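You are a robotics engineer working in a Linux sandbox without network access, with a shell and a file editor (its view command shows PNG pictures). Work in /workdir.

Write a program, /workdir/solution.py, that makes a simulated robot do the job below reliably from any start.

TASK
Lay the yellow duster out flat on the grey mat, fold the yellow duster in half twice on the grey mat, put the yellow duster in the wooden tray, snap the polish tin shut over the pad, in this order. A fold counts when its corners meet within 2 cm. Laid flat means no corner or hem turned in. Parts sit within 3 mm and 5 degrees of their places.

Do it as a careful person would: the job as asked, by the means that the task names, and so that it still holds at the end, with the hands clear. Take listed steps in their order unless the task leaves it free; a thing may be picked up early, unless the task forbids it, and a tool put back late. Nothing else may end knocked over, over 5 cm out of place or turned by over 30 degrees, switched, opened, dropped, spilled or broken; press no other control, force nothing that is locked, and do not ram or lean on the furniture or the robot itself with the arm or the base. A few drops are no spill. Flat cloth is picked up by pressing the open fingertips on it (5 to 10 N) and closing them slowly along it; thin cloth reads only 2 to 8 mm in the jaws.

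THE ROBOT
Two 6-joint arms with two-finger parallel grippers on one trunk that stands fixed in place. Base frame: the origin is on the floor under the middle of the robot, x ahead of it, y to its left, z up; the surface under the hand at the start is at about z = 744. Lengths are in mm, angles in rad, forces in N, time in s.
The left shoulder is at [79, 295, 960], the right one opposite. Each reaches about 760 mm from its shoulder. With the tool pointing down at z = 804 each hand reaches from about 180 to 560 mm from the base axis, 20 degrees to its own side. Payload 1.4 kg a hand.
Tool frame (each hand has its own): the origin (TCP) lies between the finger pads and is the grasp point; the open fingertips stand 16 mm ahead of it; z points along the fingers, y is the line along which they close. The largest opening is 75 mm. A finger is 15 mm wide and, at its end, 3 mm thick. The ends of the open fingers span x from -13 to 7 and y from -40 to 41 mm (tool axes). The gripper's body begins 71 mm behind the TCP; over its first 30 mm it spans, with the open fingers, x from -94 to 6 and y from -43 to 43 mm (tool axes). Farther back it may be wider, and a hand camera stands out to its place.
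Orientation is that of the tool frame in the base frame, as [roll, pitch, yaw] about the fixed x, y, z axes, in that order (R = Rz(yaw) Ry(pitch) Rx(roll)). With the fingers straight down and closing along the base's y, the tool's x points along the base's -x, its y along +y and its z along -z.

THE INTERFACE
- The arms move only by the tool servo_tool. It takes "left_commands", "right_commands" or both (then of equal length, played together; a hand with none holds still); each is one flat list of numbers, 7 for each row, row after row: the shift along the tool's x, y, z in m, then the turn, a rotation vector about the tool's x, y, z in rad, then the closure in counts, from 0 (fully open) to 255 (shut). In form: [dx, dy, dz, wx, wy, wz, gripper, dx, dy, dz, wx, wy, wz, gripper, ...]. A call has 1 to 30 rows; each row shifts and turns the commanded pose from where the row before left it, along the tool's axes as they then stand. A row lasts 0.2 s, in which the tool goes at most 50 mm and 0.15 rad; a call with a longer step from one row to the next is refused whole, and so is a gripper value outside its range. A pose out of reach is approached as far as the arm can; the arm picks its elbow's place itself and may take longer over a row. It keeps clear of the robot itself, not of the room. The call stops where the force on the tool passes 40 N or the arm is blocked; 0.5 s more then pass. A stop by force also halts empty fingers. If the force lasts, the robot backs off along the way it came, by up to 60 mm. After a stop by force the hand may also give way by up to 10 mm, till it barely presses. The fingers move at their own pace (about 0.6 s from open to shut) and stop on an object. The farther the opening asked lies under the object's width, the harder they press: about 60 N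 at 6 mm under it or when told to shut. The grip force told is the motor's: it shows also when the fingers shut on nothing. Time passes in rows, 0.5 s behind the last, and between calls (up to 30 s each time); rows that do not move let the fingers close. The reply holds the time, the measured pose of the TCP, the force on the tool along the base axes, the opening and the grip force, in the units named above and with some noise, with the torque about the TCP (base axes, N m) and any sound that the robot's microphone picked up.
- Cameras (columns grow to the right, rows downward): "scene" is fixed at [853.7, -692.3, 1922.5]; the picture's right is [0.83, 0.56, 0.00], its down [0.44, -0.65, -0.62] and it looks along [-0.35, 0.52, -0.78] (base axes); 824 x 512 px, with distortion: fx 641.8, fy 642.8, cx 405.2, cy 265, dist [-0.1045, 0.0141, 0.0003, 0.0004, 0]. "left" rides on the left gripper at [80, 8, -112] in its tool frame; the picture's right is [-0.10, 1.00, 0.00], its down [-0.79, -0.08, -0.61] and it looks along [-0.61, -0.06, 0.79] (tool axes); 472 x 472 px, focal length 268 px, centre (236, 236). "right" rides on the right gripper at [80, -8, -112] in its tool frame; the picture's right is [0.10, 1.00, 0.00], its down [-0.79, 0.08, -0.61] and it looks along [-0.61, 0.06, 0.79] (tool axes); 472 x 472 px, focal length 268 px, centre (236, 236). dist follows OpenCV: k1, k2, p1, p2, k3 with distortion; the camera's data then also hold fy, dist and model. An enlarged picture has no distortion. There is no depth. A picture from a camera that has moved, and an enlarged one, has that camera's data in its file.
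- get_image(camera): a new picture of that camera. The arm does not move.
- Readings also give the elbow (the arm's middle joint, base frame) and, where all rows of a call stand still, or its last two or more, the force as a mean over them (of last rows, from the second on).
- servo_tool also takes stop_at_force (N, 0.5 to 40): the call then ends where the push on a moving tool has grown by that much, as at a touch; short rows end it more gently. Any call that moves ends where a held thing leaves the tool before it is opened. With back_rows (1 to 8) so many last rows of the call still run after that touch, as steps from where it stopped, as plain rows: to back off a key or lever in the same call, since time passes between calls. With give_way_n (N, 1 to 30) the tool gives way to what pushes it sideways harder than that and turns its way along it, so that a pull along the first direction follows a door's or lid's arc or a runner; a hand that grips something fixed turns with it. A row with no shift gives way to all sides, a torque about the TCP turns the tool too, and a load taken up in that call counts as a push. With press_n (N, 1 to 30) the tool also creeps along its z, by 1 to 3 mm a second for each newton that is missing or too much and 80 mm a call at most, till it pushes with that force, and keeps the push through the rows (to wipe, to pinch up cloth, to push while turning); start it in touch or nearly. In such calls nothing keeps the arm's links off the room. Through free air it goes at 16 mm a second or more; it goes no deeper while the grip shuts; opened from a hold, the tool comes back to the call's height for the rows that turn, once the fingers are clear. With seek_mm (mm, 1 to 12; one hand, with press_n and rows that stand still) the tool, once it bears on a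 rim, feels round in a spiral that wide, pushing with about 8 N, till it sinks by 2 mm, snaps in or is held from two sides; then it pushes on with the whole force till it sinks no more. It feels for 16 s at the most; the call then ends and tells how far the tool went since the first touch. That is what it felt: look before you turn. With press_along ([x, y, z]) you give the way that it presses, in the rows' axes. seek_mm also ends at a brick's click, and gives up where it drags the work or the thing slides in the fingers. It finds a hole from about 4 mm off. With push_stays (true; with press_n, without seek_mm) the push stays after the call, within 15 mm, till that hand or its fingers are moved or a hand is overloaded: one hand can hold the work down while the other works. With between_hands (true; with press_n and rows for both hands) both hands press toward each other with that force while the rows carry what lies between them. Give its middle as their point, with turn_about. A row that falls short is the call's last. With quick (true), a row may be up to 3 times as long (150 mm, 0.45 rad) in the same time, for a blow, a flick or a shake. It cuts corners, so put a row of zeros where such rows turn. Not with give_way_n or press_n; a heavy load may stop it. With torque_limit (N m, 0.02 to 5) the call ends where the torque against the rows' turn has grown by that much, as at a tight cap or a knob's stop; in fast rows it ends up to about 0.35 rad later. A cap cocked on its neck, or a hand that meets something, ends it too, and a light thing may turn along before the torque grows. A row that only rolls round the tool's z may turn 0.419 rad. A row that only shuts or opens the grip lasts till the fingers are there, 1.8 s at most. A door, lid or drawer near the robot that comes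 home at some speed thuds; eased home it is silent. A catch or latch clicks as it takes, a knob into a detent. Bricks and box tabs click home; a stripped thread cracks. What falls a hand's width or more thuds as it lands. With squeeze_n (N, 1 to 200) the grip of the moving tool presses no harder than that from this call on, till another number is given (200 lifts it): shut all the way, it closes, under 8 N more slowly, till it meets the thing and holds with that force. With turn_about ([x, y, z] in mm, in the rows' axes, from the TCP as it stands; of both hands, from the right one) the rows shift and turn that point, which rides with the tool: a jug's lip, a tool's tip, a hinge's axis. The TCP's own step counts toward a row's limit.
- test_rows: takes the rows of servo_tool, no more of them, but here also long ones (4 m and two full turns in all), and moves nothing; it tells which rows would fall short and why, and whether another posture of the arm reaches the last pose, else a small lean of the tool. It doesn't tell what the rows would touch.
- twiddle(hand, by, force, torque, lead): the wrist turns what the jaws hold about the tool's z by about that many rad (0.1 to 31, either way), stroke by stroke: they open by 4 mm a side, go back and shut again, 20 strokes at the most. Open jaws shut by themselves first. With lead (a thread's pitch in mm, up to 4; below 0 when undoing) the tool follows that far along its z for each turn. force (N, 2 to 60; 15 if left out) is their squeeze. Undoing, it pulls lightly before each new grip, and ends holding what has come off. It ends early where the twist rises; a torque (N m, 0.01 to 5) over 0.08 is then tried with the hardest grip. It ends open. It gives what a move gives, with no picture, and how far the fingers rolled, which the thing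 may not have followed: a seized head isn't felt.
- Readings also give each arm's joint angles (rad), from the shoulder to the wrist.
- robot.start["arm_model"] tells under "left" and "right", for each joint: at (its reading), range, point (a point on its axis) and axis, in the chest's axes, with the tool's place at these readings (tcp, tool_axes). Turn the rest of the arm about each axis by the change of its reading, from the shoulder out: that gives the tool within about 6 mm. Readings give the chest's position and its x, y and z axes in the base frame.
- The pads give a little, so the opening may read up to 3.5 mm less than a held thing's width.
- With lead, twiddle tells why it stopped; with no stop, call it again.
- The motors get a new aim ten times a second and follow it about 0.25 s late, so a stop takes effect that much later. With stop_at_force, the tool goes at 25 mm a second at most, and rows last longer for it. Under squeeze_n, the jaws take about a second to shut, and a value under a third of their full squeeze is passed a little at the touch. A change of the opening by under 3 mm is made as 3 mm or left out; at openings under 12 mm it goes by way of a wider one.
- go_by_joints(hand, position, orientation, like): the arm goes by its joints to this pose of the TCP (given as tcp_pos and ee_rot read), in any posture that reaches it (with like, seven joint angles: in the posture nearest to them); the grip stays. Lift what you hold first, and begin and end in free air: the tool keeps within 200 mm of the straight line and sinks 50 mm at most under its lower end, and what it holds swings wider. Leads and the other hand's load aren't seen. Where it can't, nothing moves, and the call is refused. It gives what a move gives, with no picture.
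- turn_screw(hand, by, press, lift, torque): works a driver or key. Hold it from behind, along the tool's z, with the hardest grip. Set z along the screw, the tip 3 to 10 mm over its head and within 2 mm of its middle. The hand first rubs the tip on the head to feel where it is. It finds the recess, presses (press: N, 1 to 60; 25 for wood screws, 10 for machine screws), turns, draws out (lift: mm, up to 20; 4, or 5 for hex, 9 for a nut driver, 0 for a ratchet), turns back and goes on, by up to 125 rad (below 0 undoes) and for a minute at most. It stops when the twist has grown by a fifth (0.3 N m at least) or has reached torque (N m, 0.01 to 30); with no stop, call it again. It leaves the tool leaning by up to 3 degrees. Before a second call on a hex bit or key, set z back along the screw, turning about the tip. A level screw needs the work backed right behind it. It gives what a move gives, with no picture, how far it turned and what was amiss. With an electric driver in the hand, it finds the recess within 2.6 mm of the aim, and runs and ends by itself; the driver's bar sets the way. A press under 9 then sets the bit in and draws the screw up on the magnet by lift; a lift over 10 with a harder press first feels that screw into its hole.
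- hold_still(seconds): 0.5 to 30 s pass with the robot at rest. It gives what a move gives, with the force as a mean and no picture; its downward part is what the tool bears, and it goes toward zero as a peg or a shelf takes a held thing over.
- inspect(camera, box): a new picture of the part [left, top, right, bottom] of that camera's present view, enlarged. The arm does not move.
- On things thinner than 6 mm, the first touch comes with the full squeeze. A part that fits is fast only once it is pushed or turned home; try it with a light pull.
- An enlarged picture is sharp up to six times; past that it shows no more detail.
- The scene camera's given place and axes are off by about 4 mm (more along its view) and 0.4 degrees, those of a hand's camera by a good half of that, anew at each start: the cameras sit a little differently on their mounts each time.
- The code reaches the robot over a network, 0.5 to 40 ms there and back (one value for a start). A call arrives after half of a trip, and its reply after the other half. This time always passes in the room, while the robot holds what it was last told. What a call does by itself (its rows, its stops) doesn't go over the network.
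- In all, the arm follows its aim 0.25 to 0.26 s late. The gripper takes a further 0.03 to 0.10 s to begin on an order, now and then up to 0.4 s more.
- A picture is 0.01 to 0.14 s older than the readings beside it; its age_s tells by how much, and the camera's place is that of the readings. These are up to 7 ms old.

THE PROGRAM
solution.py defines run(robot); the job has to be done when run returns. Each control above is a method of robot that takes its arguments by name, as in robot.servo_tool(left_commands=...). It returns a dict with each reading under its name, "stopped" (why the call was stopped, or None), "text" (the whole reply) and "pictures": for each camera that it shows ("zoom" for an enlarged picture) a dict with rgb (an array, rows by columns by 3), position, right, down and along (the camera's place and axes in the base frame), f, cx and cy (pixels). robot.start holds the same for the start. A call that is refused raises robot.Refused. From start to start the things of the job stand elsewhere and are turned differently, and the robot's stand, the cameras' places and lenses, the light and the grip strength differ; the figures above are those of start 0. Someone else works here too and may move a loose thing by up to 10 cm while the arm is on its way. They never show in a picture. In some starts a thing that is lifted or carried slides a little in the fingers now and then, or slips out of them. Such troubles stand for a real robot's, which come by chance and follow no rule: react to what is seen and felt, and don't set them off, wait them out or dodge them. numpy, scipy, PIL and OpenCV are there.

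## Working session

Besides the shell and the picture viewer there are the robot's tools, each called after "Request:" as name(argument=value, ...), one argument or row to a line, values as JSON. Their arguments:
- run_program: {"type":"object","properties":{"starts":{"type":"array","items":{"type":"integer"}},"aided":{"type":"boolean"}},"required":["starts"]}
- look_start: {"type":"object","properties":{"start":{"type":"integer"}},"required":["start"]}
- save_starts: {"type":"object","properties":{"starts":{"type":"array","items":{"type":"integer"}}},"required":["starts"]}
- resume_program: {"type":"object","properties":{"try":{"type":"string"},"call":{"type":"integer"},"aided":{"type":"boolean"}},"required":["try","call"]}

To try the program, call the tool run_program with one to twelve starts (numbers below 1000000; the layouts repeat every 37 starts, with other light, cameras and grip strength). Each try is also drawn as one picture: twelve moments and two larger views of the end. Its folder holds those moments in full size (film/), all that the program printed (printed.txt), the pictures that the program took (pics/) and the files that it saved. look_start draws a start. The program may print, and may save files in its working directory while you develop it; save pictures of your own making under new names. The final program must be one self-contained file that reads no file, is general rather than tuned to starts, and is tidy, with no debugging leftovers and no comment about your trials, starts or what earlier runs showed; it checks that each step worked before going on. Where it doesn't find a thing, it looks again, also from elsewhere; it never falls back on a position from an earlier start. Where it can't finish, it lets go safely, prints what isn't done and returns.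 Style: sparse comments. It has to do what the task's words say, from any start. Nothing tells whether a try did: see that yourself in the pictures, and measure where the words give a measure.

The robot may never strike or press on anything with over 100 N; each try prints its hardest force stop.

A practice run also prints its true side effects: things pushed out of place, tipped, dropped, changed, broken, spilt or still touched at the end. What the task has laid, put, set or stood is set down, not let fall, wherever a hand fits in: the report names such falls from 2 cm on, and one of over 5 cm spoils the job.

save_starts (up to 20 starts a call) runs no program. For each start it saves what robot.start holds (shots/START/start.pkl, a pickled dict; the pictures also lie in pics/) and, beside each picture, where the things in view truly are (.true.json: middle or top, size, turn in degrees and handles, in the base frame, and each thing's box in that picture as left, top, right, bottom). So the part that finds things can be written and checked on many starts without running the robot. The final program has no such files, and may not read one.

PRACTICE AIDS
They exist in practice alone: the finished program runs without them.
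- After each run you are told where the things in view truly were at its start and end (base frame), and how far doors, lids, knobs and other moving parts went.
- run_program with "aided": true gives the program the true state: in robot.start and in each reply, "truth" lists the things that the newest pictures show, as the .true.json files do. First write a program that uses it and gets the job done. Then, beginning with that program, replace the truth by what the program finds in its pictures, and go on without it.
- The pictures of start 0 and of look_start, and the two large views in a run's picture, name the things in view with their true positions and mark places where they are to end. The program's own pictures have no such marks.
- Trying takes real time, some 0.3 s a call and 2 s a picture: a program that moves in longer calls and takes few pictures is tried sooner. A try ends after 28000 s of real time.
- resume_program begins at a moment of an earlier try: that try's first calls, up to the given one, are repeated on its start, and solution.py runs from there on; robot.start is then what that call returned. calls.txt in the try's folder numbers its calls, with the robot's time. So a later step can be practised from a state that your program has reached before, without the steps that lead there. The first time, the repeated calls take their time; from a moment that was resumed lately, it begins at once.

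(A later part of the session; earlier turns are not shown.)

Request:
run_program(
  starts=[0,1,2,3,4,5,9,10,16,19,29,22],
  aided=true,
)

```text
start 0: the program ran to its end; ended at 575 s after 463 calls; force stops 0; side effects: wax cloth is still touched; picture: runs/051_start0/film.png
truly, at the start (base frame, mm): yellow duster middle [376.0, 24.0, 762.0], its own corners [[350.0, 71.0, 746.0], [274.0, -15.0, 731.0], [392.0, 24.0, 775.0], [497.0, 88.0, 741.0]], 29% lying open; grey mat top [545.0, -175.0, 744.0], turned -90.0 degrees; wooden tray top [560.0, 220.0, 746.0], turned -90.0 degrees; polish tin middle [387.0, 241.0, 763.0], turned -81.0 degrees; round pad middle [351.0, 147.0, 748.0], turned 101.0 degrees; polish tin lid middle [346.0, 335.0, 746.0], turned -28.0 degrees; wooden tray middle [560.0, 220.0, 755.0], turned -90.0 degrees
truly, at the end (base frame, mm): yellow duster middle [480.0, -135.0, 1115.0], its own corners [[427.0, 54.0, 1109.0], [458.0, -231.0, 991.0], [433.0, -293.0, 1132.0], [451.0, -21.0, 1098.0]], 21% lying open; grey mat top [545.0, -175.0, 744.0], turned -90.0 degrees; wooden tray top [560.0, 220.0, 746.0], turned -90.0 degrees; polish tin middle [387.0, 241.0, 763.0], turned -81.0 degrees; round pad middle [351.0, 147.0, 748.0], turned 101.0 degrees; polish tin lid middle [346.0, 335.0, 746.0], turned -28.0 degrees; left chest side middle [545.0, -555.0, 813.0], turned -90.0 degrees; wooden tray middle [560.0, 220.0, 755.0], turned -90.0 degrees
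<run_path>.Watchdog

start 1: the program ran to its end; ended at 613 s after 514 calls; force stops 0; side effects: wax cloth is still touched; picture: runs/051_start1/film.png
truly, at the start (base frame, mm): yellow duster middle [459.0, -40.0, 766.0], its own corners [[419.0, -21.0, 749.0], [383.0, -115.0, 747.0], [460.0, -57.0, 791.0], [523.0, 47.0, 785.0]], 26% lying open; grey mat top [595.0, -225.0, 744.0], turned -90.0 degrees; wooden tray top [610.0, 170.0, 746.0], turned -90.0 degrees; polish tin middle [435.0, 135.0, 763.0], turned -71.0 degrees; round pad middle [362.0, 67.0, 748.0], turned -17.0 degrees; polish tin lid middle [422.0, 259.0, 746.0], turned -117.0 degrees; wooden tray middle [610.0, 170.0, 755.0], turned -90.0 degrees
truly, at the end (base frame, mm): yellow duster middle [478.0, -205.0, 1055.0], its own corners [[477.0, -17.0, 1133.0], [491.0, -270.0, 1043.0], [581.0, -382.0, 1033.0], [465.0, -139.0, 870.0]], 18% lying open; grey mat top [595.0, -225.0, 744.0], turned -90.0 degrees; wooden tray top [610.0, 170.0, 746.0], turned -90.0 degrees; polish tin middle [435.0, 135.0, 763.0], turned -71.0 degrees; round pad middle [362.0, 67.0, 748.0], turned -17.0 degrees; polish tin lid middle [422.0, 259.0, 746.0], turned -117.0 degrees; left chest side middle [595.0, -605.0, 813.0], turned -90.0 degrees
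<run_path>.Watchdog

start 2: the program ran to its end; ended at 609 s after 513 calls; force stops 0; side effects: wax cloth is still touched; picture: runs/051_start2/film.png
truly, at the start (base frame, mm): yellow duster middle [457.0, -2.0, 767.0], its own corners [[429.0, 36.0, 748.0], [360.0, -41.0, 756.0], [452.0, -18.0, 803.0], [579.0, 76.0, 747.0]], 26% lying open; grey mat top [545.0, -125.0, 744.0], turned -90.0 degrees; wooden tray top [560.0, 270.0, 746.0], turned -90.0 degrees; polish tin middle [365.0, 301.0, 763.0], turned 13.0 degrees; round pad middle [383.0, 193.0, 748.0], turned -48.0 degrees; polish tin lid middle [382.0, 429.0, 746.0], turned 132.0 degrees; wooden tray middle [560.0, 270.0, 755.0], turned -90.0 degrees
truly, at the end (base frame, mm): yellow duster middle [595.0, -78.0, 793.0], its own corners [[731.0, -261.0, 761.0], [749.0, 69.0, 753.0], [507.0, 113.0, 859.0], [501.0, -238.0, 866.0]], 70% lying open; grey mat top [545.0, -125.0, 744.0], turned -90.0 degrees; wooden tray top [560.0, 270.0, 746.0], turned -90.0 degrees; round pad middle [383.0, 193.0, 748.0], turned -48.0 degrees; polish tin lid middle [382.0, 429.0, 746.0], turned 132.0 degrees; wooden tray middle [560.0, 270.0, 755.0], turned -90.0 degrees; left chest side middle [545.0, -505.0, 813.0], turned -90.0 degrees; board holder middle [570.0, -565.0, 751.0], turned -90.0 degrees; chest cover board middle [395.0, -565.0, 757.0], turned -90.0 degrees
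<run_path>.Watchdog

start 3: the program ran to its end; ended at 717 s after 587 calls; force stops 0; side effects: wax cloth is still touched; picture: runs/051_start3/film.png
truly, at the start (base frame, mm): yellow duster middle [429.0, -57.0, 765.0], its own corners [[398.0, -18.0, 746.0], [331.0, -108.0, 746.0], [433.0, -54.0, 776.0], [549.0, -18.0, 746.0]], 25% lying open; grey mat top [495.0, -175.0, 744.0], turned -90.0 degrees; wooden tray top [510.0, 220.0, 746.0], turned -90.0 degrees; polish tin middle [269.0, 237.0, 763.0], turned -148.0 degrees; round pad middle [338.0, 120.0, 748.0], turned 163.0 degrees; polish tin lid middle [333.0, 366.0, 746.0], turned 95.0 degrees; wooden tray middle [510.0, 220.0, 755.0], turned -90.0 degrees
truly, at the end (base frame, mm): yellow duster middle [494.0, -108.0, 976.0], its own corners [[482.0, -291.0, 1094.0], [487.0, 51.0, 1109.0], [509.0, 71.0, 816.0], [494.0, -259.0, 804.0]], 10% lying open; grey mat top [495.0, -175.0, 744.0], turned -90.0 degrees; wooden tray top [510.0, 220.0, 746.0], turned -90.0 degrees; polish tin middle [269.0, 237.0, 763.0], turned -148.0 degrees; round pad middle [338.0, 120.0, 748.0], turned 163.0 degrees; polish tin lid middle [333.0, 366.0, 746.0], turned 95.0 degrees; left chest side middle [495.0, -555.0, 813.0], turned -90.0 degrees; wooden tray middle [510.0, 220.0, 755.0], turned -90.0 degrees
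<run_path>.Watchdog

start 4: the program ran to its end; ended at 603 s after 492 calls; force stops 0; side effects: wax cloth is still touched; picture: runs/051_start4/film.png
truly, at the start (base frame, mm): yellow duster middle [446.0, -37.0, 766.0], its own corners [[408.0, 0.0, 745.0], [347.0, -96.0, 750.0], [481.0, -39.0, 785.0], [552.0, 23.0, 745.0]], 27% lying open; grey mat top [545.0, -225.0, 744.0], turned -90.0 degrees; wooden tray top [560.0, 170.0, 746.0], turned -90.0 degrees; polish tin middle [394.0, 84.0, 763.0], turned 6.0 degrees; round pad middle [335.0, 321.0, 748.0], turned 94.0 degrees; polish tin lid middle [376.0, 245.0, 746.0], turned -91.0 degrees; wooden tray middle [560.0, 170.0, 755.0], turned -90.0 degrees
truly, at the end (base frame, mm): yellow duster middle [492.0, -256.0, 751.0], its own corners [[512.0, -41.0, 745.0], [441.0, -285.0, 755.0], [506.0, -401.0, 745.0], [317.0, -216.0, 745.0]], 50% lying open; grey mat top [545.0, -225.0, 744.0], turned -90.0 degrees; wooden tray top [560.0, 170.0, 746.0], turned -90.0 degrees; polish tin middle [394.0, 84.0, 763.0], turned 6.0 degrees; round pad middle [335.0, 321.0, 748.0], turned 94.0 degrees; polish tin lid middle [376.0, 245.0, 746.0], turned -91.0 degrees; wooden tray middle [560.0, 170.0, 755.0], turned -90.0 degrees; left chest side middle [545.0, -605.0, 813.0], turned -90.0 degrees; chest cover board middle [395.0, -665.0, 757.0], turned -90.0 degrees
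<run_path>.Watchdog

start 5: the program ran to its end; ended at 626 s after 491 calls; force stops 0; side effects: wax cloth is still touched; picture: runs/051_start5/film.png
truly, at the start (base frame, mm): yellow duster middle [335.0, 16.0, 763.0], its own corners [[310.0, 67.0, 745.0], [239.0, -24.0, 745.0], [318.0, -130.0, 769.0], [449.0, 93.0, 749.0]], 32% lying open; grey mat top [495.0, -125.0, 744.0], turned -90.0 degrees; wooden tray top [510.0, 270.0, 746.0], turned -90.0 degrees; polish tin middle [334.0, 260.0, 763.0], turned -91.0 degrees; round pad middle [269.0, 171.0, 748.0], turned -172.0 degrees; polish tin lid middle [342.0, 363.0, 746.0], turned -3.0 degrees; wooden tray middle [510.0, 270.0, 755.0], turned -90.0 degrees
truly, at the end (base frame, mm): yellow duster middle [460.0, -69.0, 864.0], its own corners [[459.0, -243.0, 777.0], [498.0, 93.0, 810.0], [478.0, 109.0, 777.0], [443.0, -246.0, 780.0]], 8% lying open; grey mat top [495.0, -125.0, 744.0], turned -90.0 degrees; wooden tray top [510.0, 270.0, 746.0], turned -90.0 degrees; polish tin middle [334.0, 260.0, 763.0], turned -91.0 degrees; round pad middle [269.0, 171.0, 748.0], turned -172.0 degrees; polish tin lid middle [342.0, 363.0, 746.0], turned -3.0 degrees; wooden tray middle [510.0, 270.0, 755.0], turned -90.0 degrees; left chest side middle [495.0, -505.0, 813.0], turned -90.0 degrees; chest partition middle [495.0, -565.0, 796.0], turned -90.0 degrees; chest backboard middle [576.0, -565.0, 789.0], turned -90.0 degrees; board holder middle [520.0, -565.0, 751.0], turned -90.0 degrees; chest cover board middle [345.0, -565.0, 757.0], turned -90.0 degrees; right chest side middle [495.0, -625.0, 813.0], turned -90.0 degrees
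<run_path>.Watchdog

start 9: the program ran to its end; ended at 669 s after 576 calls; force stops 0; side effects: wax cloth is still touched; picture: runs/051_start9/film.png
truly, at the start (base frame, mm): yellow duster middle [345.0, 156.0, 768.0], its own corners [[300.0, 179.0, 745.0], [281.0, 69.0, 748.0], [360.0, 161.0, 791.0], [415.0, 282.0, 756.0]], 23% lying open; grey mat top [495.0, -75.0, 744.0], turned -90.0 degrees; wooden tray top [510.0, 320.0, 746.0], turned -90.0 degrees; polish tin middle [328.0, 301.0, 763.0], turned -25.0 degrees; round pad middle [285.0, 220.0, 748.0], turned -46.0 degrees; polish tin lid middle [327.0, 412.0, 746.0], turned -157.0 degrees; wooden tray middle [510.0, 320.0, 755.0], turned -90.0 degrees
truly, at the end (base frame, mm): yellow duster middle [468.0, -12.0, 746.0], its own corners [[627.0, 172.0, 745.0], [641.0, -180.0, 752.0], [295.0, -192.0, 745.0], [320.0, 153.0, 758.0]], 95% lying open; grey mat top [495.0, -75.0, 744.0], turned -90.0 degrees; wooden tray top [510.0, 320.0, 746.0], turned -90.0 degrees; polish tin middle [328.0, 301.0, 763.0], turned -25.0 degrees; round pad middle [285.0, 220.0, 748.0], turned -46.0 degrees; polish tin lid middle [327.0, 412.0, 746.0], turned -157.0 degrees; wooden tray middle [510.0, 320.0, 755.0], turned -90.0 degrees; left chest side middle [495.0, -455.0, 813.0], turned -90.0 degrees; chest partition middle [495.0, -515.0, 796.0], turned -90.0 degrees; board holder middle [520.0, -515.0, 751.0], turned -90.0 degrees; chest backboard middle [576.0, -515.0, 789.0], turned -90.0 degrees; chest cover board middle [345.0, -515.0, 757.0], turned -90.0 degrees; right chest side middle [495.0, -575.0, 813.0], turned -90.0 degrees
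<run_path>.Watchdog

start 10: the program ran to its end; ended at 632 s after 492 calls; force stops 0; side effects: none; picture: runs/051_start10/film.png
truly, at the start (base frame, mm): yellow duster middle [326.0, -26.0, 766.0], its own corners [[289.0, 23.0, 745.0], [215.0, -69.0, 748.0], [345.0, -32.0, 761.0], [451.0, 49.0, 750.0]], 28% lying open; grey mat top [445.0, -225.0, 744.0], turned -90.0 degrees; wooden tray top [460.0, 170.0, 746.0], turned -90.0 degrees; polish tin middle [265.0, 192.0, 763.0], turned 65.0 degrees; round pad middle [234.0, 77.0, 748.0], turned -95.0 degrees; polish tin lid middle [264.0, 343.0, 746.0], turned 173.0 degrees; wooden tray middle [460.0, 170.0, 755.0], turned -90.0 degrees
truly, at the end (base frame, mm): yellow duster middle [413.0, -234.0, 754.0], its own corners [[388.0, -71.0, 745.0], [419.0, -227.0, 747.0], [484.0, -428.0, 745.0], [349.0, -258.0, 752.0]], 45% lying open; grey mat top [445.0, -225.0, 744.0], turned -90.0 degrees; wooden tray top [460.0, 170.0, 746.0], turned -90.0 degrees; polish tin middle [265.0, 192.0, 763.0], turned 65.0 degrees; round pad middle [234.0, 77.0, 748.0], turned -95.0 degrees; polish tin lid middle [264.0, 343.0, 746.0], turned 173.0 degrees; left chest side middle [445.0, -605.0, 813.0], turned -90.0 degrees; chest backboard middle [526.0, -665.0, 789.0], turned -90.0 degrees; board holder middle [470.0, -665.0, 751.0], turned -90.0 degrees; chest partition middle [445.0, -665.0, 796.0], turned -90.0 degrees; right chest side middle [445.0, -725.0, 813.0], turned -90.0 degrees; chest cover board middle [295.0, -665.0, 757.0], turned -90.0 degrees; wooden tray middle [460.0, 170.0, 755.0], turned -90.0 degrees
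<run_path>.Watchdog

start 16: the program ran to its end; ended at 680 s after 545 calls; force stops 0; side effects: cloth tray is still touched; wax cloth is still touched; picture: runs/051_start16/film.png
truly, at the start (base frame, mm): yellow duster middle [509.0, -31.0, 765.0], its own corners [[468.0, 5.0, 748.0], [428.0, -91.0, 747.0], [493.0, -88.0, 755.0], [621.0, 87.0, 748.0]], 30% lying open; grey mat top [595.0, -125.0, 744.0], turned -90.0 degrees; wooden tray top [610.0, 270.0, 746.0], turned -90.0 degrees; polish tin middle [411.0, 404.0, 763.0], turned 100.0 degrees; round pad middle [409.0, 202.0, 748.0], turned 9.0 degrees; polish tin lid middle [410.0, 313.0, 746.0], turned 39.0 degrees; wooden tray middle [610.0, 270.0, 755.0], turned -90.0 degrees
truly, at the end (base frame, mm): yellow duster middle [552.0, -66.0, 746.0], its own corners [[372.0, 112.0, 745.0], [386.0, -242.0, 758.0], [729.0, -241.0, 748.0], [723.0, 106.0, 746.0]], 100% lying open; grey mat top [595.0, -125.0, 744.0], turned -90.0 degrees; wooden tray top [614.0, 271.0, 746.0], turned -89.0 degrees; polish tin middle [411.0, 404.0, 763.0], turned 100.0 degrees; round pad middle [409.0, 202.0, 748.0], turned 9.0 degrees; polish tin lid middle [410.0, 313.0, 746.0], turned 39.0 degrees; wooden tray middle [614.0, 271.0, 755.0], turned -89.0 degrees
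<run_path>.Watchdog

start 19: the program ran to its end; ended at 632 s after 527 calls; force stops 0; side effects: wax cloth is still touched; picture: runs/051_start19/film.png
truly, at the start (base frame, mm): yellow duster middle [484.0, 108.0, 765.0], its own corners [[455.0, 147.0, 750.0], [389.0, 40.0, 748.0], [508.0, 113.0, 778.0], [587.0, 199.0, 779.0]], 25% lying open; grey mat top [595.0, -75.0, 744.0], turned -90.0 degrees; wooden tray top [610.0, 320.0, 746.0], turned -90.0 degrees; polish tin middle [400.0, 286.0, 763.0], turned -21.0 degrees; round pad middle [408.0, 207.0, 748.0], turned -90.0 degrees; polish tin lid middle [428.0, 373.0, 746.0], turned -93.0 degrees; wooden tray middle [610.0, 320.0, 755.0], turned -90.0 degrees
truly, at the end (base frame, mm): yellow duster middle [473.0, -130.0, 747.0], its own corners [[563.0, 34.0, 745.0], [547.0, -311.0, 745.0], [547.0, -310.0, 747.0], [560.0, 34.0, 748.0]], 49% lying open; grey mat top [595.0, -75.0, 744.0], turned -90.0 degrees; wooden tray top [610.0, 320.0, 746.0], turned -90.0 degrees; polish tin middle [400.0, 286.0, 763.0], turned -21.0 degrees; round pad middle [408.0, 207.0, 748.0], turned -90.0 degrees; polish tin lid middle [428.0, 373.0, 746.0], turned -93.0 degrees; wooden tray middle [610.0, 320.0, 755.0], turned -90.0 degrees
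<run_path>.Watchdog

start 29: the program ran to its end; ended at 627 s after 524 calls; force stops 0; side effects: wax cloth is still touched; picture: runs/051_start29/film.png
truly, at the start (base frame, mm): yellow duster middle [370.0, 11.0, 767.0], its own corners [[338.0, 49.0, 747.0], [275.0, -32.0, 756.0], [410.0, 2.0, 800.0], [467.0, 106.0, 745.0]], 23% lying open; grey mat top [445.0, -125.0, 744.0], turned -90.0 degrees; wooden tray top [460.0, 270.0, 746.0], turned -90.0 degrees; polish tin middle [266.0, 242.0, 763.0], turned 109.0 degrees; round pad middle [274.0, 166.0, 748.0], turned 174.0 degrees; polish tin lid middle [275.0, 406.0, 746.0], turned 97.0 degrees; wooden tray middle [460.0, 270.0, 755.0], turned -90.0 degrees
truly, at the end (base frame, mm): yellow duster middle [450.0, -49.0, 753.0], its own corners [[374.0, -148.0, 745.0], [462.0, 122.0, 749.0], [371.0, 7.0, 770.0], [454.0, -232.0, 760.0]], 40% lying open; grey mat top [445.0, -125.0, 744.0], turned -90.0 degrees; polish tin middle [266.0, 242.0, 763.0], turned 109.0 degrees; round pad middle [274.0, 166.0, 748.0], turned 174.0 degrees; wooden tray middle [460.0, 270.0, 755.0], turned -90.0 degrees; left chest side middle [445.0, -505.0, 813.0], turned -90.0 degrees; chest cover board middle [295.0, -565.0, 757.0], turned -90.0 degrees
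<run_path>.Watchdog

start 22: the program ran to its end; ended at 668 s after 542 calls; force stops 0; side effects: wax cloth is still touched; picture: runs/051_start22/film.png
truly, at the start (base frame, mm): yellow duster middle [405.0, 46.0, 766.0], its own corners [[365.0, 88.0, 745.0], [310.0, -8.0, 748.0], [454.0, 45.0, 778.0], [524.0, 104.0, 745.0]], 25% lying open; grey mat top [495.0, -75.0, 744.0], turned -90.0 degrees; wooden tray top [510.0, 320.0, 746.0], turned -90.0 degrees; polish tin middle [299.0, 344.0, 763.0], turned -150.0 degrees; round pad middle [328.0, 240.0, 748.0], turned -9.0 degrees; polish tin lid middle [304.0, 447.0, 746.0], turned -121.0 degrees; wooden tray middle [510.0, 320.0, 755.0], turned -90.0 degrees
truly, at the end (base frame, mm): yellow duster middle [460.0, -31.0, 748.0], its own corners [[608.0, -204.0, 771.0], [323.0, -195.0, 750.0], [328.0, 159.0, 747.0], [631.0, 130.0, 756.0]], 88% lying open; grey mat top [495.0, -75.0, 744.0], turned -90.0 degrees; wooden tray top [510.0, 320.0, 746.0], turned -90.0 degrees; polish tin middle [299.0, 344.0, 763.0], turned -150.0 degrees; round pad middle [328.0, 240.0, 748.0], turned -9.0 degrees; polish tin lid middle [304.0, 447.0, 746.0], turned -121.0 degrees; wooden tray middle [510.0, 320.0, 755.0], turned -90.0 degrees; left chest side middle [495.0, -455.0, 813.0], turned -90.0 degrees; chest cover board middle [345.0, -515.0, 757.0], turned -90.0 degrees; board holder middle [520.0, -515.0, 751.0], turned -90.0 degrees; chest backboard middle [576.0, -515.0, 789.0], turned -90.0 degrees
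<run_path>.Watchdog
```

```bash
cd /workdir; ls; wc -l src/*.py dev/*.py dev/*.sh; cat dev/x9.py; cat dev/build.sh; cat dev/fl.sh
```

```text
__pycache__
dev
log.txt
pics
runs
shots
solution.py
src
src_048
src_050
start0
view
   153 src/00_geometry.py
   198 src/10_camera.py
   194 src/20_rig.py
   150 src/30_outline.py
   108 src/40_bench.py
   261 src/50_hands.py
   486 src/60_duster.py
   230 src/70_tin.py
    58 src/80_run.py
    50 dev/base0.py
   122 dev/base1.py
    27 dev/camerr.py
    19 dev/col.py
   124 dev/debug.py
    18 dev/e1.py
    30 dev/e2.py
    42 dev/e3.py
     5 dev/ed.py
    12 dev/flats.py
    21 dev/iron.py
    15 dev/kin0.py
    14 dev/lay.py
     5 dev/lib.py
    17 dev/mont.py
    10 dev/mt.py
     7 dev/plan.py
    65 dev/reg.py
    19 dev/reg2.py
    31 dev/reg3.py
    12 dev/sc.py
    27 dev/seq.py
     8 dev/t1.py
    20 dev/t10.py
    14 dev/t11.py
    19 dev/t2.py
    19 dev/t20.py
    13 dev/t21.py
    14 dev/t22.py
    21 dev/t23.py
    16 dev/t24.py
    13 dev/t25.py
    18 dev/t26.py
    14 dev/t27.py
    11 dev/t28.py
    25 dev/t3.py
    20 dev/t4.py
    10 dev/t5.py
    15 dev/t6.py
     8 dev/t7.py
    25 dev/t8.py
    16 dev/t9.py
     9 dev/und.py
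    52 dev/x1.py
    28 dev/x10.py
    36 dev/x11.py
    35 dev/x12.py
    66 dev/x13.py
    32 dev/x2.py
    35 dev/x3.py
   103 dev/x4.py
    22 dev/x5.py
   147 dev/x6.py
    48 dev/x7.py
    31 dev/x8.py
     9 dev/x9.py
     4 dev/xt.py
     9 dev/build.sh
    11 dev/f2.sh
    17 dev/fl.sh
     2 dev/pf.sh
    15 dev/pk.sh
     6 dev/pk2.sh
     2 dev/tl.sh
  3568 total
ROUNDS,TIMES=10,2
AGAIN=[False,True]
def main(robot):
    LIMIT[:]=[1100,1500]
    j=Job.__new__(Job); j.bench=ready(robot); j.done=0
    try: j.do_duster()
    except Setback as e: note('GAVE UP',e); j.bench.park()
    if TIN_TOO: j.do_tin()
TIN_TOO=False
#!/bin/sh
cd /workdir; cat src/*.py dev/debug.py $@ > solution.py
python3 - >> solution.py <<'E'
import glob
C={}
for f in sorted(glob.glob('/workdir/runs/*/calib.txt')): C.update(eval(open(f).read()))
print('CALIB='+repr(C))
E
python3 -m py_compile solution.py
#!/bin/sh
cd /workdir; r=$1; shift; for s in $@; do echo "== $s"; L=runs/${r}_start$s/log.txt; (grep ^SURVEY $L | tail -1;  grep -E "^(STRIP|PACK|STOWED|PEEK)" $L) | python3 -c "
import sys,re,numpy as np
o=[]
for l in sys.stdin:
    m=re.search(r'TRUE (\[\[.*?\]\]) pairs (\[.*?\]) all (\d+)',l)
    if not m: continue
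    w=l.split(); C=np.array(eval(m.group(1)))
    if w[0]=='SURVEY': o.append('flat z%s dent %s'%((C[:,2]-744).tolist(),re.search(r'dent (\S+)',l).group(1)))
    elif w[0]=='STRIP': o.append('strip %s z%s'%(sorted(set(np.array(m.group(2)[1:-1].split(),float).astype(int).tolist())),(C[:,2]-744).tolist()))
    elif w[0]=='PEEK':
        if w[3] in('nip',): o.append('nip'+w[2][0]+':'+re.search(r'\] (\S+) \[',l).group(1))
        elif w[3]=='raised': o.append('raised%s'%np.array(m.group(2)[1:-1].split(),float).astype(int).max())
        else: o.append(w[3]+':'+m.group(3))
    else: o.append(w[0]+':'+m.group(3)+' dent '+re.search(r'dent (\S+)',l).group(1))
print(' '.join(o))
"; done
```

```bash
cd /workdir; cat src/80_run.py; cat dev/debug.py
```

```text
# ---------------------------------------------------------------- the job

def tried(times, step, recover):
    """Runs a step until it works."""
    for left in reversed(range(times)):
        try:
            return step()
        except Setback as setback:
            note('SETBACK', setback)
            recover()
            if not left:
                raise


class Job:
    STEPS = ('laying the duster out', 'folding it', 'putting it in the tray', 'putting the pad in the tin',
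             'snapping the tin shut')

    def __init__(self, robot):
        self.bench, self.done = Bench(robot), 0

    def get_ready(self):
        self.bench.find_mat()
        self.bench.calibrate()

    def do_duster(self):
        duster = Duster(self.bench)

        def whole():
            self.done = 0
            outline = duster.spread(ROUNDS)
            self.done = 1
            outline = duster.fold_twice(duster.fold_once(outline))
            self.done = 2
            duster.stow(outline)
            self.done = 3

        tried(TIMES, whole, duster.hands.give_back)

    def do_tin(self):
        tin = Tin(self.bench)
        self.bench.park([RIGHT])
        for step in (tin.put_pad, tin.put_lid):
            tried(5, step, tin.give_back)
            self.done += 1


def run(robot):
    job = Job(robot)
    try:
        tried(2, job.get_ready, job.bench.park)
        job.do_duster()
        job.do_tin()
        print('Done.')
    except (Setback, robot.Refused) as trouble:
        print(f'Not done: {", ".join(Job.STEPS[job.done:])} ({trouble}).')
    with contextlib.suppress(Setback, robot.Refused):
        job.bench.park()
# ---- dev hooks
import time as _t, pickle as _p
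np.set_printoptions(linewidth=220,suppress=True,precision=1)
_LOG=open('log.txt','w'); _S={'n':0,'truth':None,'img':0,'t0':_t.time(),'time':0}
def note(*a): print(*[round(x,2) if isinstance(x,float) else x for x in a],file=_LOG,flush=True)
LIMIT=[700,2400]
class Watchdog(BaseException): pass
class Spy:
    def __init__(s,r): s.r=r; s.start=r.start; s.Refused=r.Refused; _S['truth']=r.start.get('truth')
    def __getattr__(s,name):
        f=getattr(s.r,name)
        def call(**k):
            if _S['n']>LIMIT[0] or _t.time()-_S['t0']>LIMIT[1]: raise Watchdog()
            t=_t.time(); r=f(**k); _S['n']+=1
            if r.get('truth'): _S['truth']=r['truth']
            if 'time_s' in r:
                _S['time']=r['time_s']
                extra=[l for l in r['text'].split('\n') if l and not l.startswith(('left_','right_','chest','time_s','left joints','right joints','taken'))]
                hs=[h for h in HANDS if h+'_commands' in k] or [k.get('hand','left')]
                note(f"  #{_S['n']} {name} t={r['time_s']} w={_t.time()-_S['t0']:.0f}",len(k.get(hs[0]+'_commands',[]))//7,{a:b for a,b in k.items() if 'commands' not in a and a!='press_along'} or '',*[f"{h[0]}{np.round(r[h+'_tcp_pos']).astype(int).tolist()} F{np.round(r[h+'_contact_force']).astype(int).tolist()} g{r[h+'_finger_gap']}" for h in hs],*extra)
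            return r
        return call
def true(name):
    return next((x for x in (_S['truth'] or []) if x['name']==name and 'centre' in x),None)
def show(bench,o,marks=(),tag=''):
    g=Grid(Frame(bench.mat.world((0,40)),bench.mat.yaw+np.pi/2),350,1.4); L=g.level(MAT_Z+2)[::-1,:][::1,::-1][:, :]
    L=g.level(MAT_Z+2)[:,::-1]
    def px(p):
        q=(g.frame.local(p)-g.ticks[0])/g.cell; return (int(round(len(g.ticks)-1-q[0])),int(round(q[1])))
    im=np.zeros(L.shape,np.float32); done=np.zeros(L.shape[:2],bool)
    for v in o.views[::-1]:
        c=np.dstack([v.sample(v.rgb[...,i],L) for i in (2,1,0)]); ok=(v.sample(~v.hidden|v.yellow(),L)>.5)&~done
        im[ok]=c[ok]; done|=ok
    im=np.ascontiguousarray(np.clip(np.nan_to_num(im)*1.3,0,255).astype(np.uint8))
    for p,s in zip(o.rim,o.sure): cv2.circle(im,px(p),0,(0,255,0) if s else (0,0,255))
    d=true('yellow duster'); _S['img']+=1; s=f"{_S['img']} #{_S['n']} t={_S['time']:.0f} A={o.area/SIDE**2:.2f}"
    if d:
        for i,c in enumerate(d['own_corners']):
            cv2.circle(im,px(c),3,(255,0,255),-1); cv2.putText(im,f'{i}:{c[2]-744:.0f}',px(c),0,.45,(255,255,255),1)
        note('VIEW',s,'corners',np.array(d['own_corners']).astype(int).tolist(),'open',d['lies_open'],'top',d['top_z']); s+=f" open={d['lies_open']}"
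    else: note('VIEW',s)
    for h in HANDS: cv2.drawMarker(im,px(bench.rig.tip(h)),(255,255,0),cv2.MARKER_CROSS,10,1)
    for m in marks: cv2.drawMarker(im,px(m),(0,0,255),cv2.MARKER_TILTED_CROSS,10,1)
    cv2.putText(im,s+' '+tag,(4,im.shape[0]-8),0,.55,(255,255,255),1)
    cv2.imwrite(f"v{_S['img']:02d}.jpg",im)
    _p.dump(dict(rim=o.rim,sure=o.sure,mask=np.packbits(o.mask),shape=o.mask.shape,mat=(bench.mat.origin,bench.mat.yaw),truth=d),open(f"o{_S['img']:02d}.pkl",'wb'))
def snap(b,name,hand=None):
    rig=b.rig; _S['img']+=1
    if hand: v=rig.look(hand)
    else:
        P=[rig.tip(h)+d for h in HANDS if b.hands.holds(h) for d in (vec(0,0,80),vec(0,0,-100))]+[at(b.bench.mat.world((x,y)),744) for x in (-200,100) for y in (220,-120)]
        v=rig.zoom_on(P)
    cv2.imwrite(f"v{_S['img']:02d}.jpg",cv2.putText(v.rgb[...,::-1].copy(),name,(4,40),0,.7,(255,255,255),1))
    d=true('yellow duster')
    if d: note('SNAP',_S['img'],name,'corners',np.array(d['own_corners']).astype(int).tolist(),'open',d['lies_open'],'top',d['top_z'],*[rig.tip(h) for h in HANDS])
def run(robot):
    import traceback
    try: main(Spy(robot))
    except (Exception,Watchdog): note(traceback.format_exc()); print(traceback.format_exc().strip().split('\n')[-1])
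def dump(views,tip,*a):
    d=true('yellow duster'); C=np.array(d['own_corners']) if d else np.zeros((0,3)); ims=[]
    for v in views:
        im=v.rgb[...,::-1].copy()
        cv2.drawMarker(im,tuple(int(x) for x in v.project(tip)),(0,0,255),cv2.MARKER_TILTED_CROSS,12,1)
        for i,c in enumerate(C): cv2.putText(im,str(i),tuple(int(x) for x in np.clip(v.project(c),-99,9999)),0,.6,(255,0,255),2)
        ims.append(cv2.resize(im,(int(im.shape[1]*472/im.shape[0]),472)))
    _S['img']+=1; cv2.imwrite(f"v{_S['img']:02d}.jpg",np.hstack(ims))
    note('TIP',_S['img'],tip,*a,'corners',C.astype(int).tolist(),'err',C[C[:,2].argmin()]-tip if len(C) else '')
def ready(robot,cls=None):
    b=(cls or Bench)(robot); rig=b.rig; key=str(np.round(rig.scene.position,1).tolist())
    _r.seed(key+str(robot.start.get('time_s',0))+str(_t.time()))
    if key in CALIB and robot.start.get('time_s',0)>1:
        c=CALIB[key]; rig.errors={h:np.array(c[h]) for h in HANDS}; rig.scene_error=np.array(c['scene']); b.usual=dict(rig.errors); rig.mat=b.mat=Frame(*c['mat']); b.work=Frame((0,0),b.mat.yaw)
    else: b.find_mat(); b.calibrate()
    open('calib.txt','w').write(repr({key:dict({h:rig.errors[h].tolist() for h in HANDS},scene=rig.scene_error.tolist(),mat=(b.mat.origin.tolist(),b.mat.yaw),work=(b.work.origin.tolist(),b.work.yaw))}))
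    return b
import random as _r
def variant(name,options):
    v=_r.choice(options); note('VARIANT',name,v); return v
def measure():
    d=true('yellow duster')
    if not d: return ''
    C=np.array(d['own_corners']); D=np.linalg.norm(C[:,None]-C,axis=2)+1e4*np.eye(4)
    return f"TRUE {C.astype(int).tolist()} pairs {np.sort(D,1)[:,0].round()} all {D[D<1e4].max():.0f} top {d['top_z']}"
def keep(t,tag,view):
    _S['img']+=1
    _p.dump(dict(tag=tag,rgb=view.rgb,position=view.position,axes=view.axes,focal=view.focal,centre=view.centre,dist=view.dist,hidden=view.hidden,truth=_S['truth'],pose=t.rig.pose(LEFT),gap=t.rig.gap(LEFT),mat=t.bench.mat.origin),open(f"k{_S['img']:02d}.pkl",'wb'))
    cv2.imwrite(f"k{_S['img']:02d}.jpg",view.rgb[...,::-1])
def fault(s): note('FAULT',s)
def peek(rig,hand,tag,point=None,half=75):
    tip,R=rig.pose(hand); p=tip if point is None else point
    eye=vec(80,8 if hand==LEFT else -8,-112)-TIP; s=1 if hand==LEFT else -1
    ax=np.array([[-.1*s,1,0],[-.79,-.08*s,-.61],[-.61,-.06*s,.79]]); l=ax@((p-tip)@R-eye); c=236+268*l[:2]/l[2]
    c=np.clip(c,half,472-half)
    im=rig.picture(hand,[c[0]-half,c[1]-half,c[0]+half,c[1]+half])['rgb'][...,::-1].copy(); _S['img']+=1
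    cv2.imwrite(f"p{hand[0]}{_S['img']:02d}.jpg",cv2.putText(im,tag,(4,70),0,1.2,(255,255,255),2))
    note('PEEK',_S['img'],hand,tag,tip,rig.gap(hand),rig.force(hand),measure())
def closeup(b,o):
    v=b.rig.zoom_on([at(p,750) for p in o.rim[::5]]); _S['img']+=1
    cv2.imwrite(f"v{_S['img']:02d}.jpg",v.rgb[...,::-1]); note('SNAP',_S['img'],'closeup')

def lidstate(R,name='polish tin lid'):
    l,t=true(name),true('polish tin')
    if not(l and t): return 'none'
    d=np.subtract(l['centre'],t['centre'])
    return f"TRUE off {(d[:2]@R[:2,:2]).round(1).tolist()} z {l['centre'][2]} tilt {l['tilt']} tin {t['centre']} {t['tilt']}"
def zoomed(t,tag,point,radius):
    rig=t.rig; tip,R=rig.pose(LEFT); eye=vec(80,8,-112)-TIP
    ax=np.array([[-.1,1,0],[-.79,-.08,-.61],[-.61,-.06,.79]]); l=ax@((point-tip)@R-eye); c=236+268*l[:2]/l[2]; h=268*radius/l[2]*1.1
    c=np.clip(c,h,472-h); keep(t,'z'+tag,rig.look(LEFT,[c[0]-h,c[1]-h,c[0]+h,c[1]+h]))
def released(b,tag):
    b.rig.picture(SCENE,[0,0,824,512]) if 0 else b.rig.picture(SCENE)
    d=true('yellow duster')
    if not d: return
    C=np.array(d['own_corners'])
    if tag=='before':
        _S['held']=[int(np.argmin(np.linalg.norm(C-b.rig.tip(h),axis=1))) for h in HANDS]
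        _S['dist']=[int(norm(C[i]-b.rig.tip(h))) for i,h in zip(_S['held'],HANDS)]; _S['C']=C
    else: note('RELEASED dist',_S['dist'],'z',[int(C[i,2]-744) for i in _S['held']],'moved',[(C[i]-_S['C'][i])[:2].astype(int).tolist() for i in _S['held']])
def flatness(d,o):
    s=Rectangle(o,d.bench.work); return 'lengths',s.lengths,'dent',float(s.dent),'area',float(o.area/SIDE**2),'yaw',s.yaw*57.3,measure()
def marked(view,spots,tag):
    im=view.rgb[...,::-1].copy(); P=view.project(spots[[0,0,-1,-1],[0,-1,-1,0]]).round().astype(np.int32); cv2.polylines(im,[P],True,(0,0,255)); _S['img']+=1
    cv2.imwrite(f"pr{_S['img']:02d}.jpg",cv2.putText(im,tag,(4,70),0,1.2,(255,255,255),2)); note('PEEK',_S['img'],'right raised',tag,measure())
```

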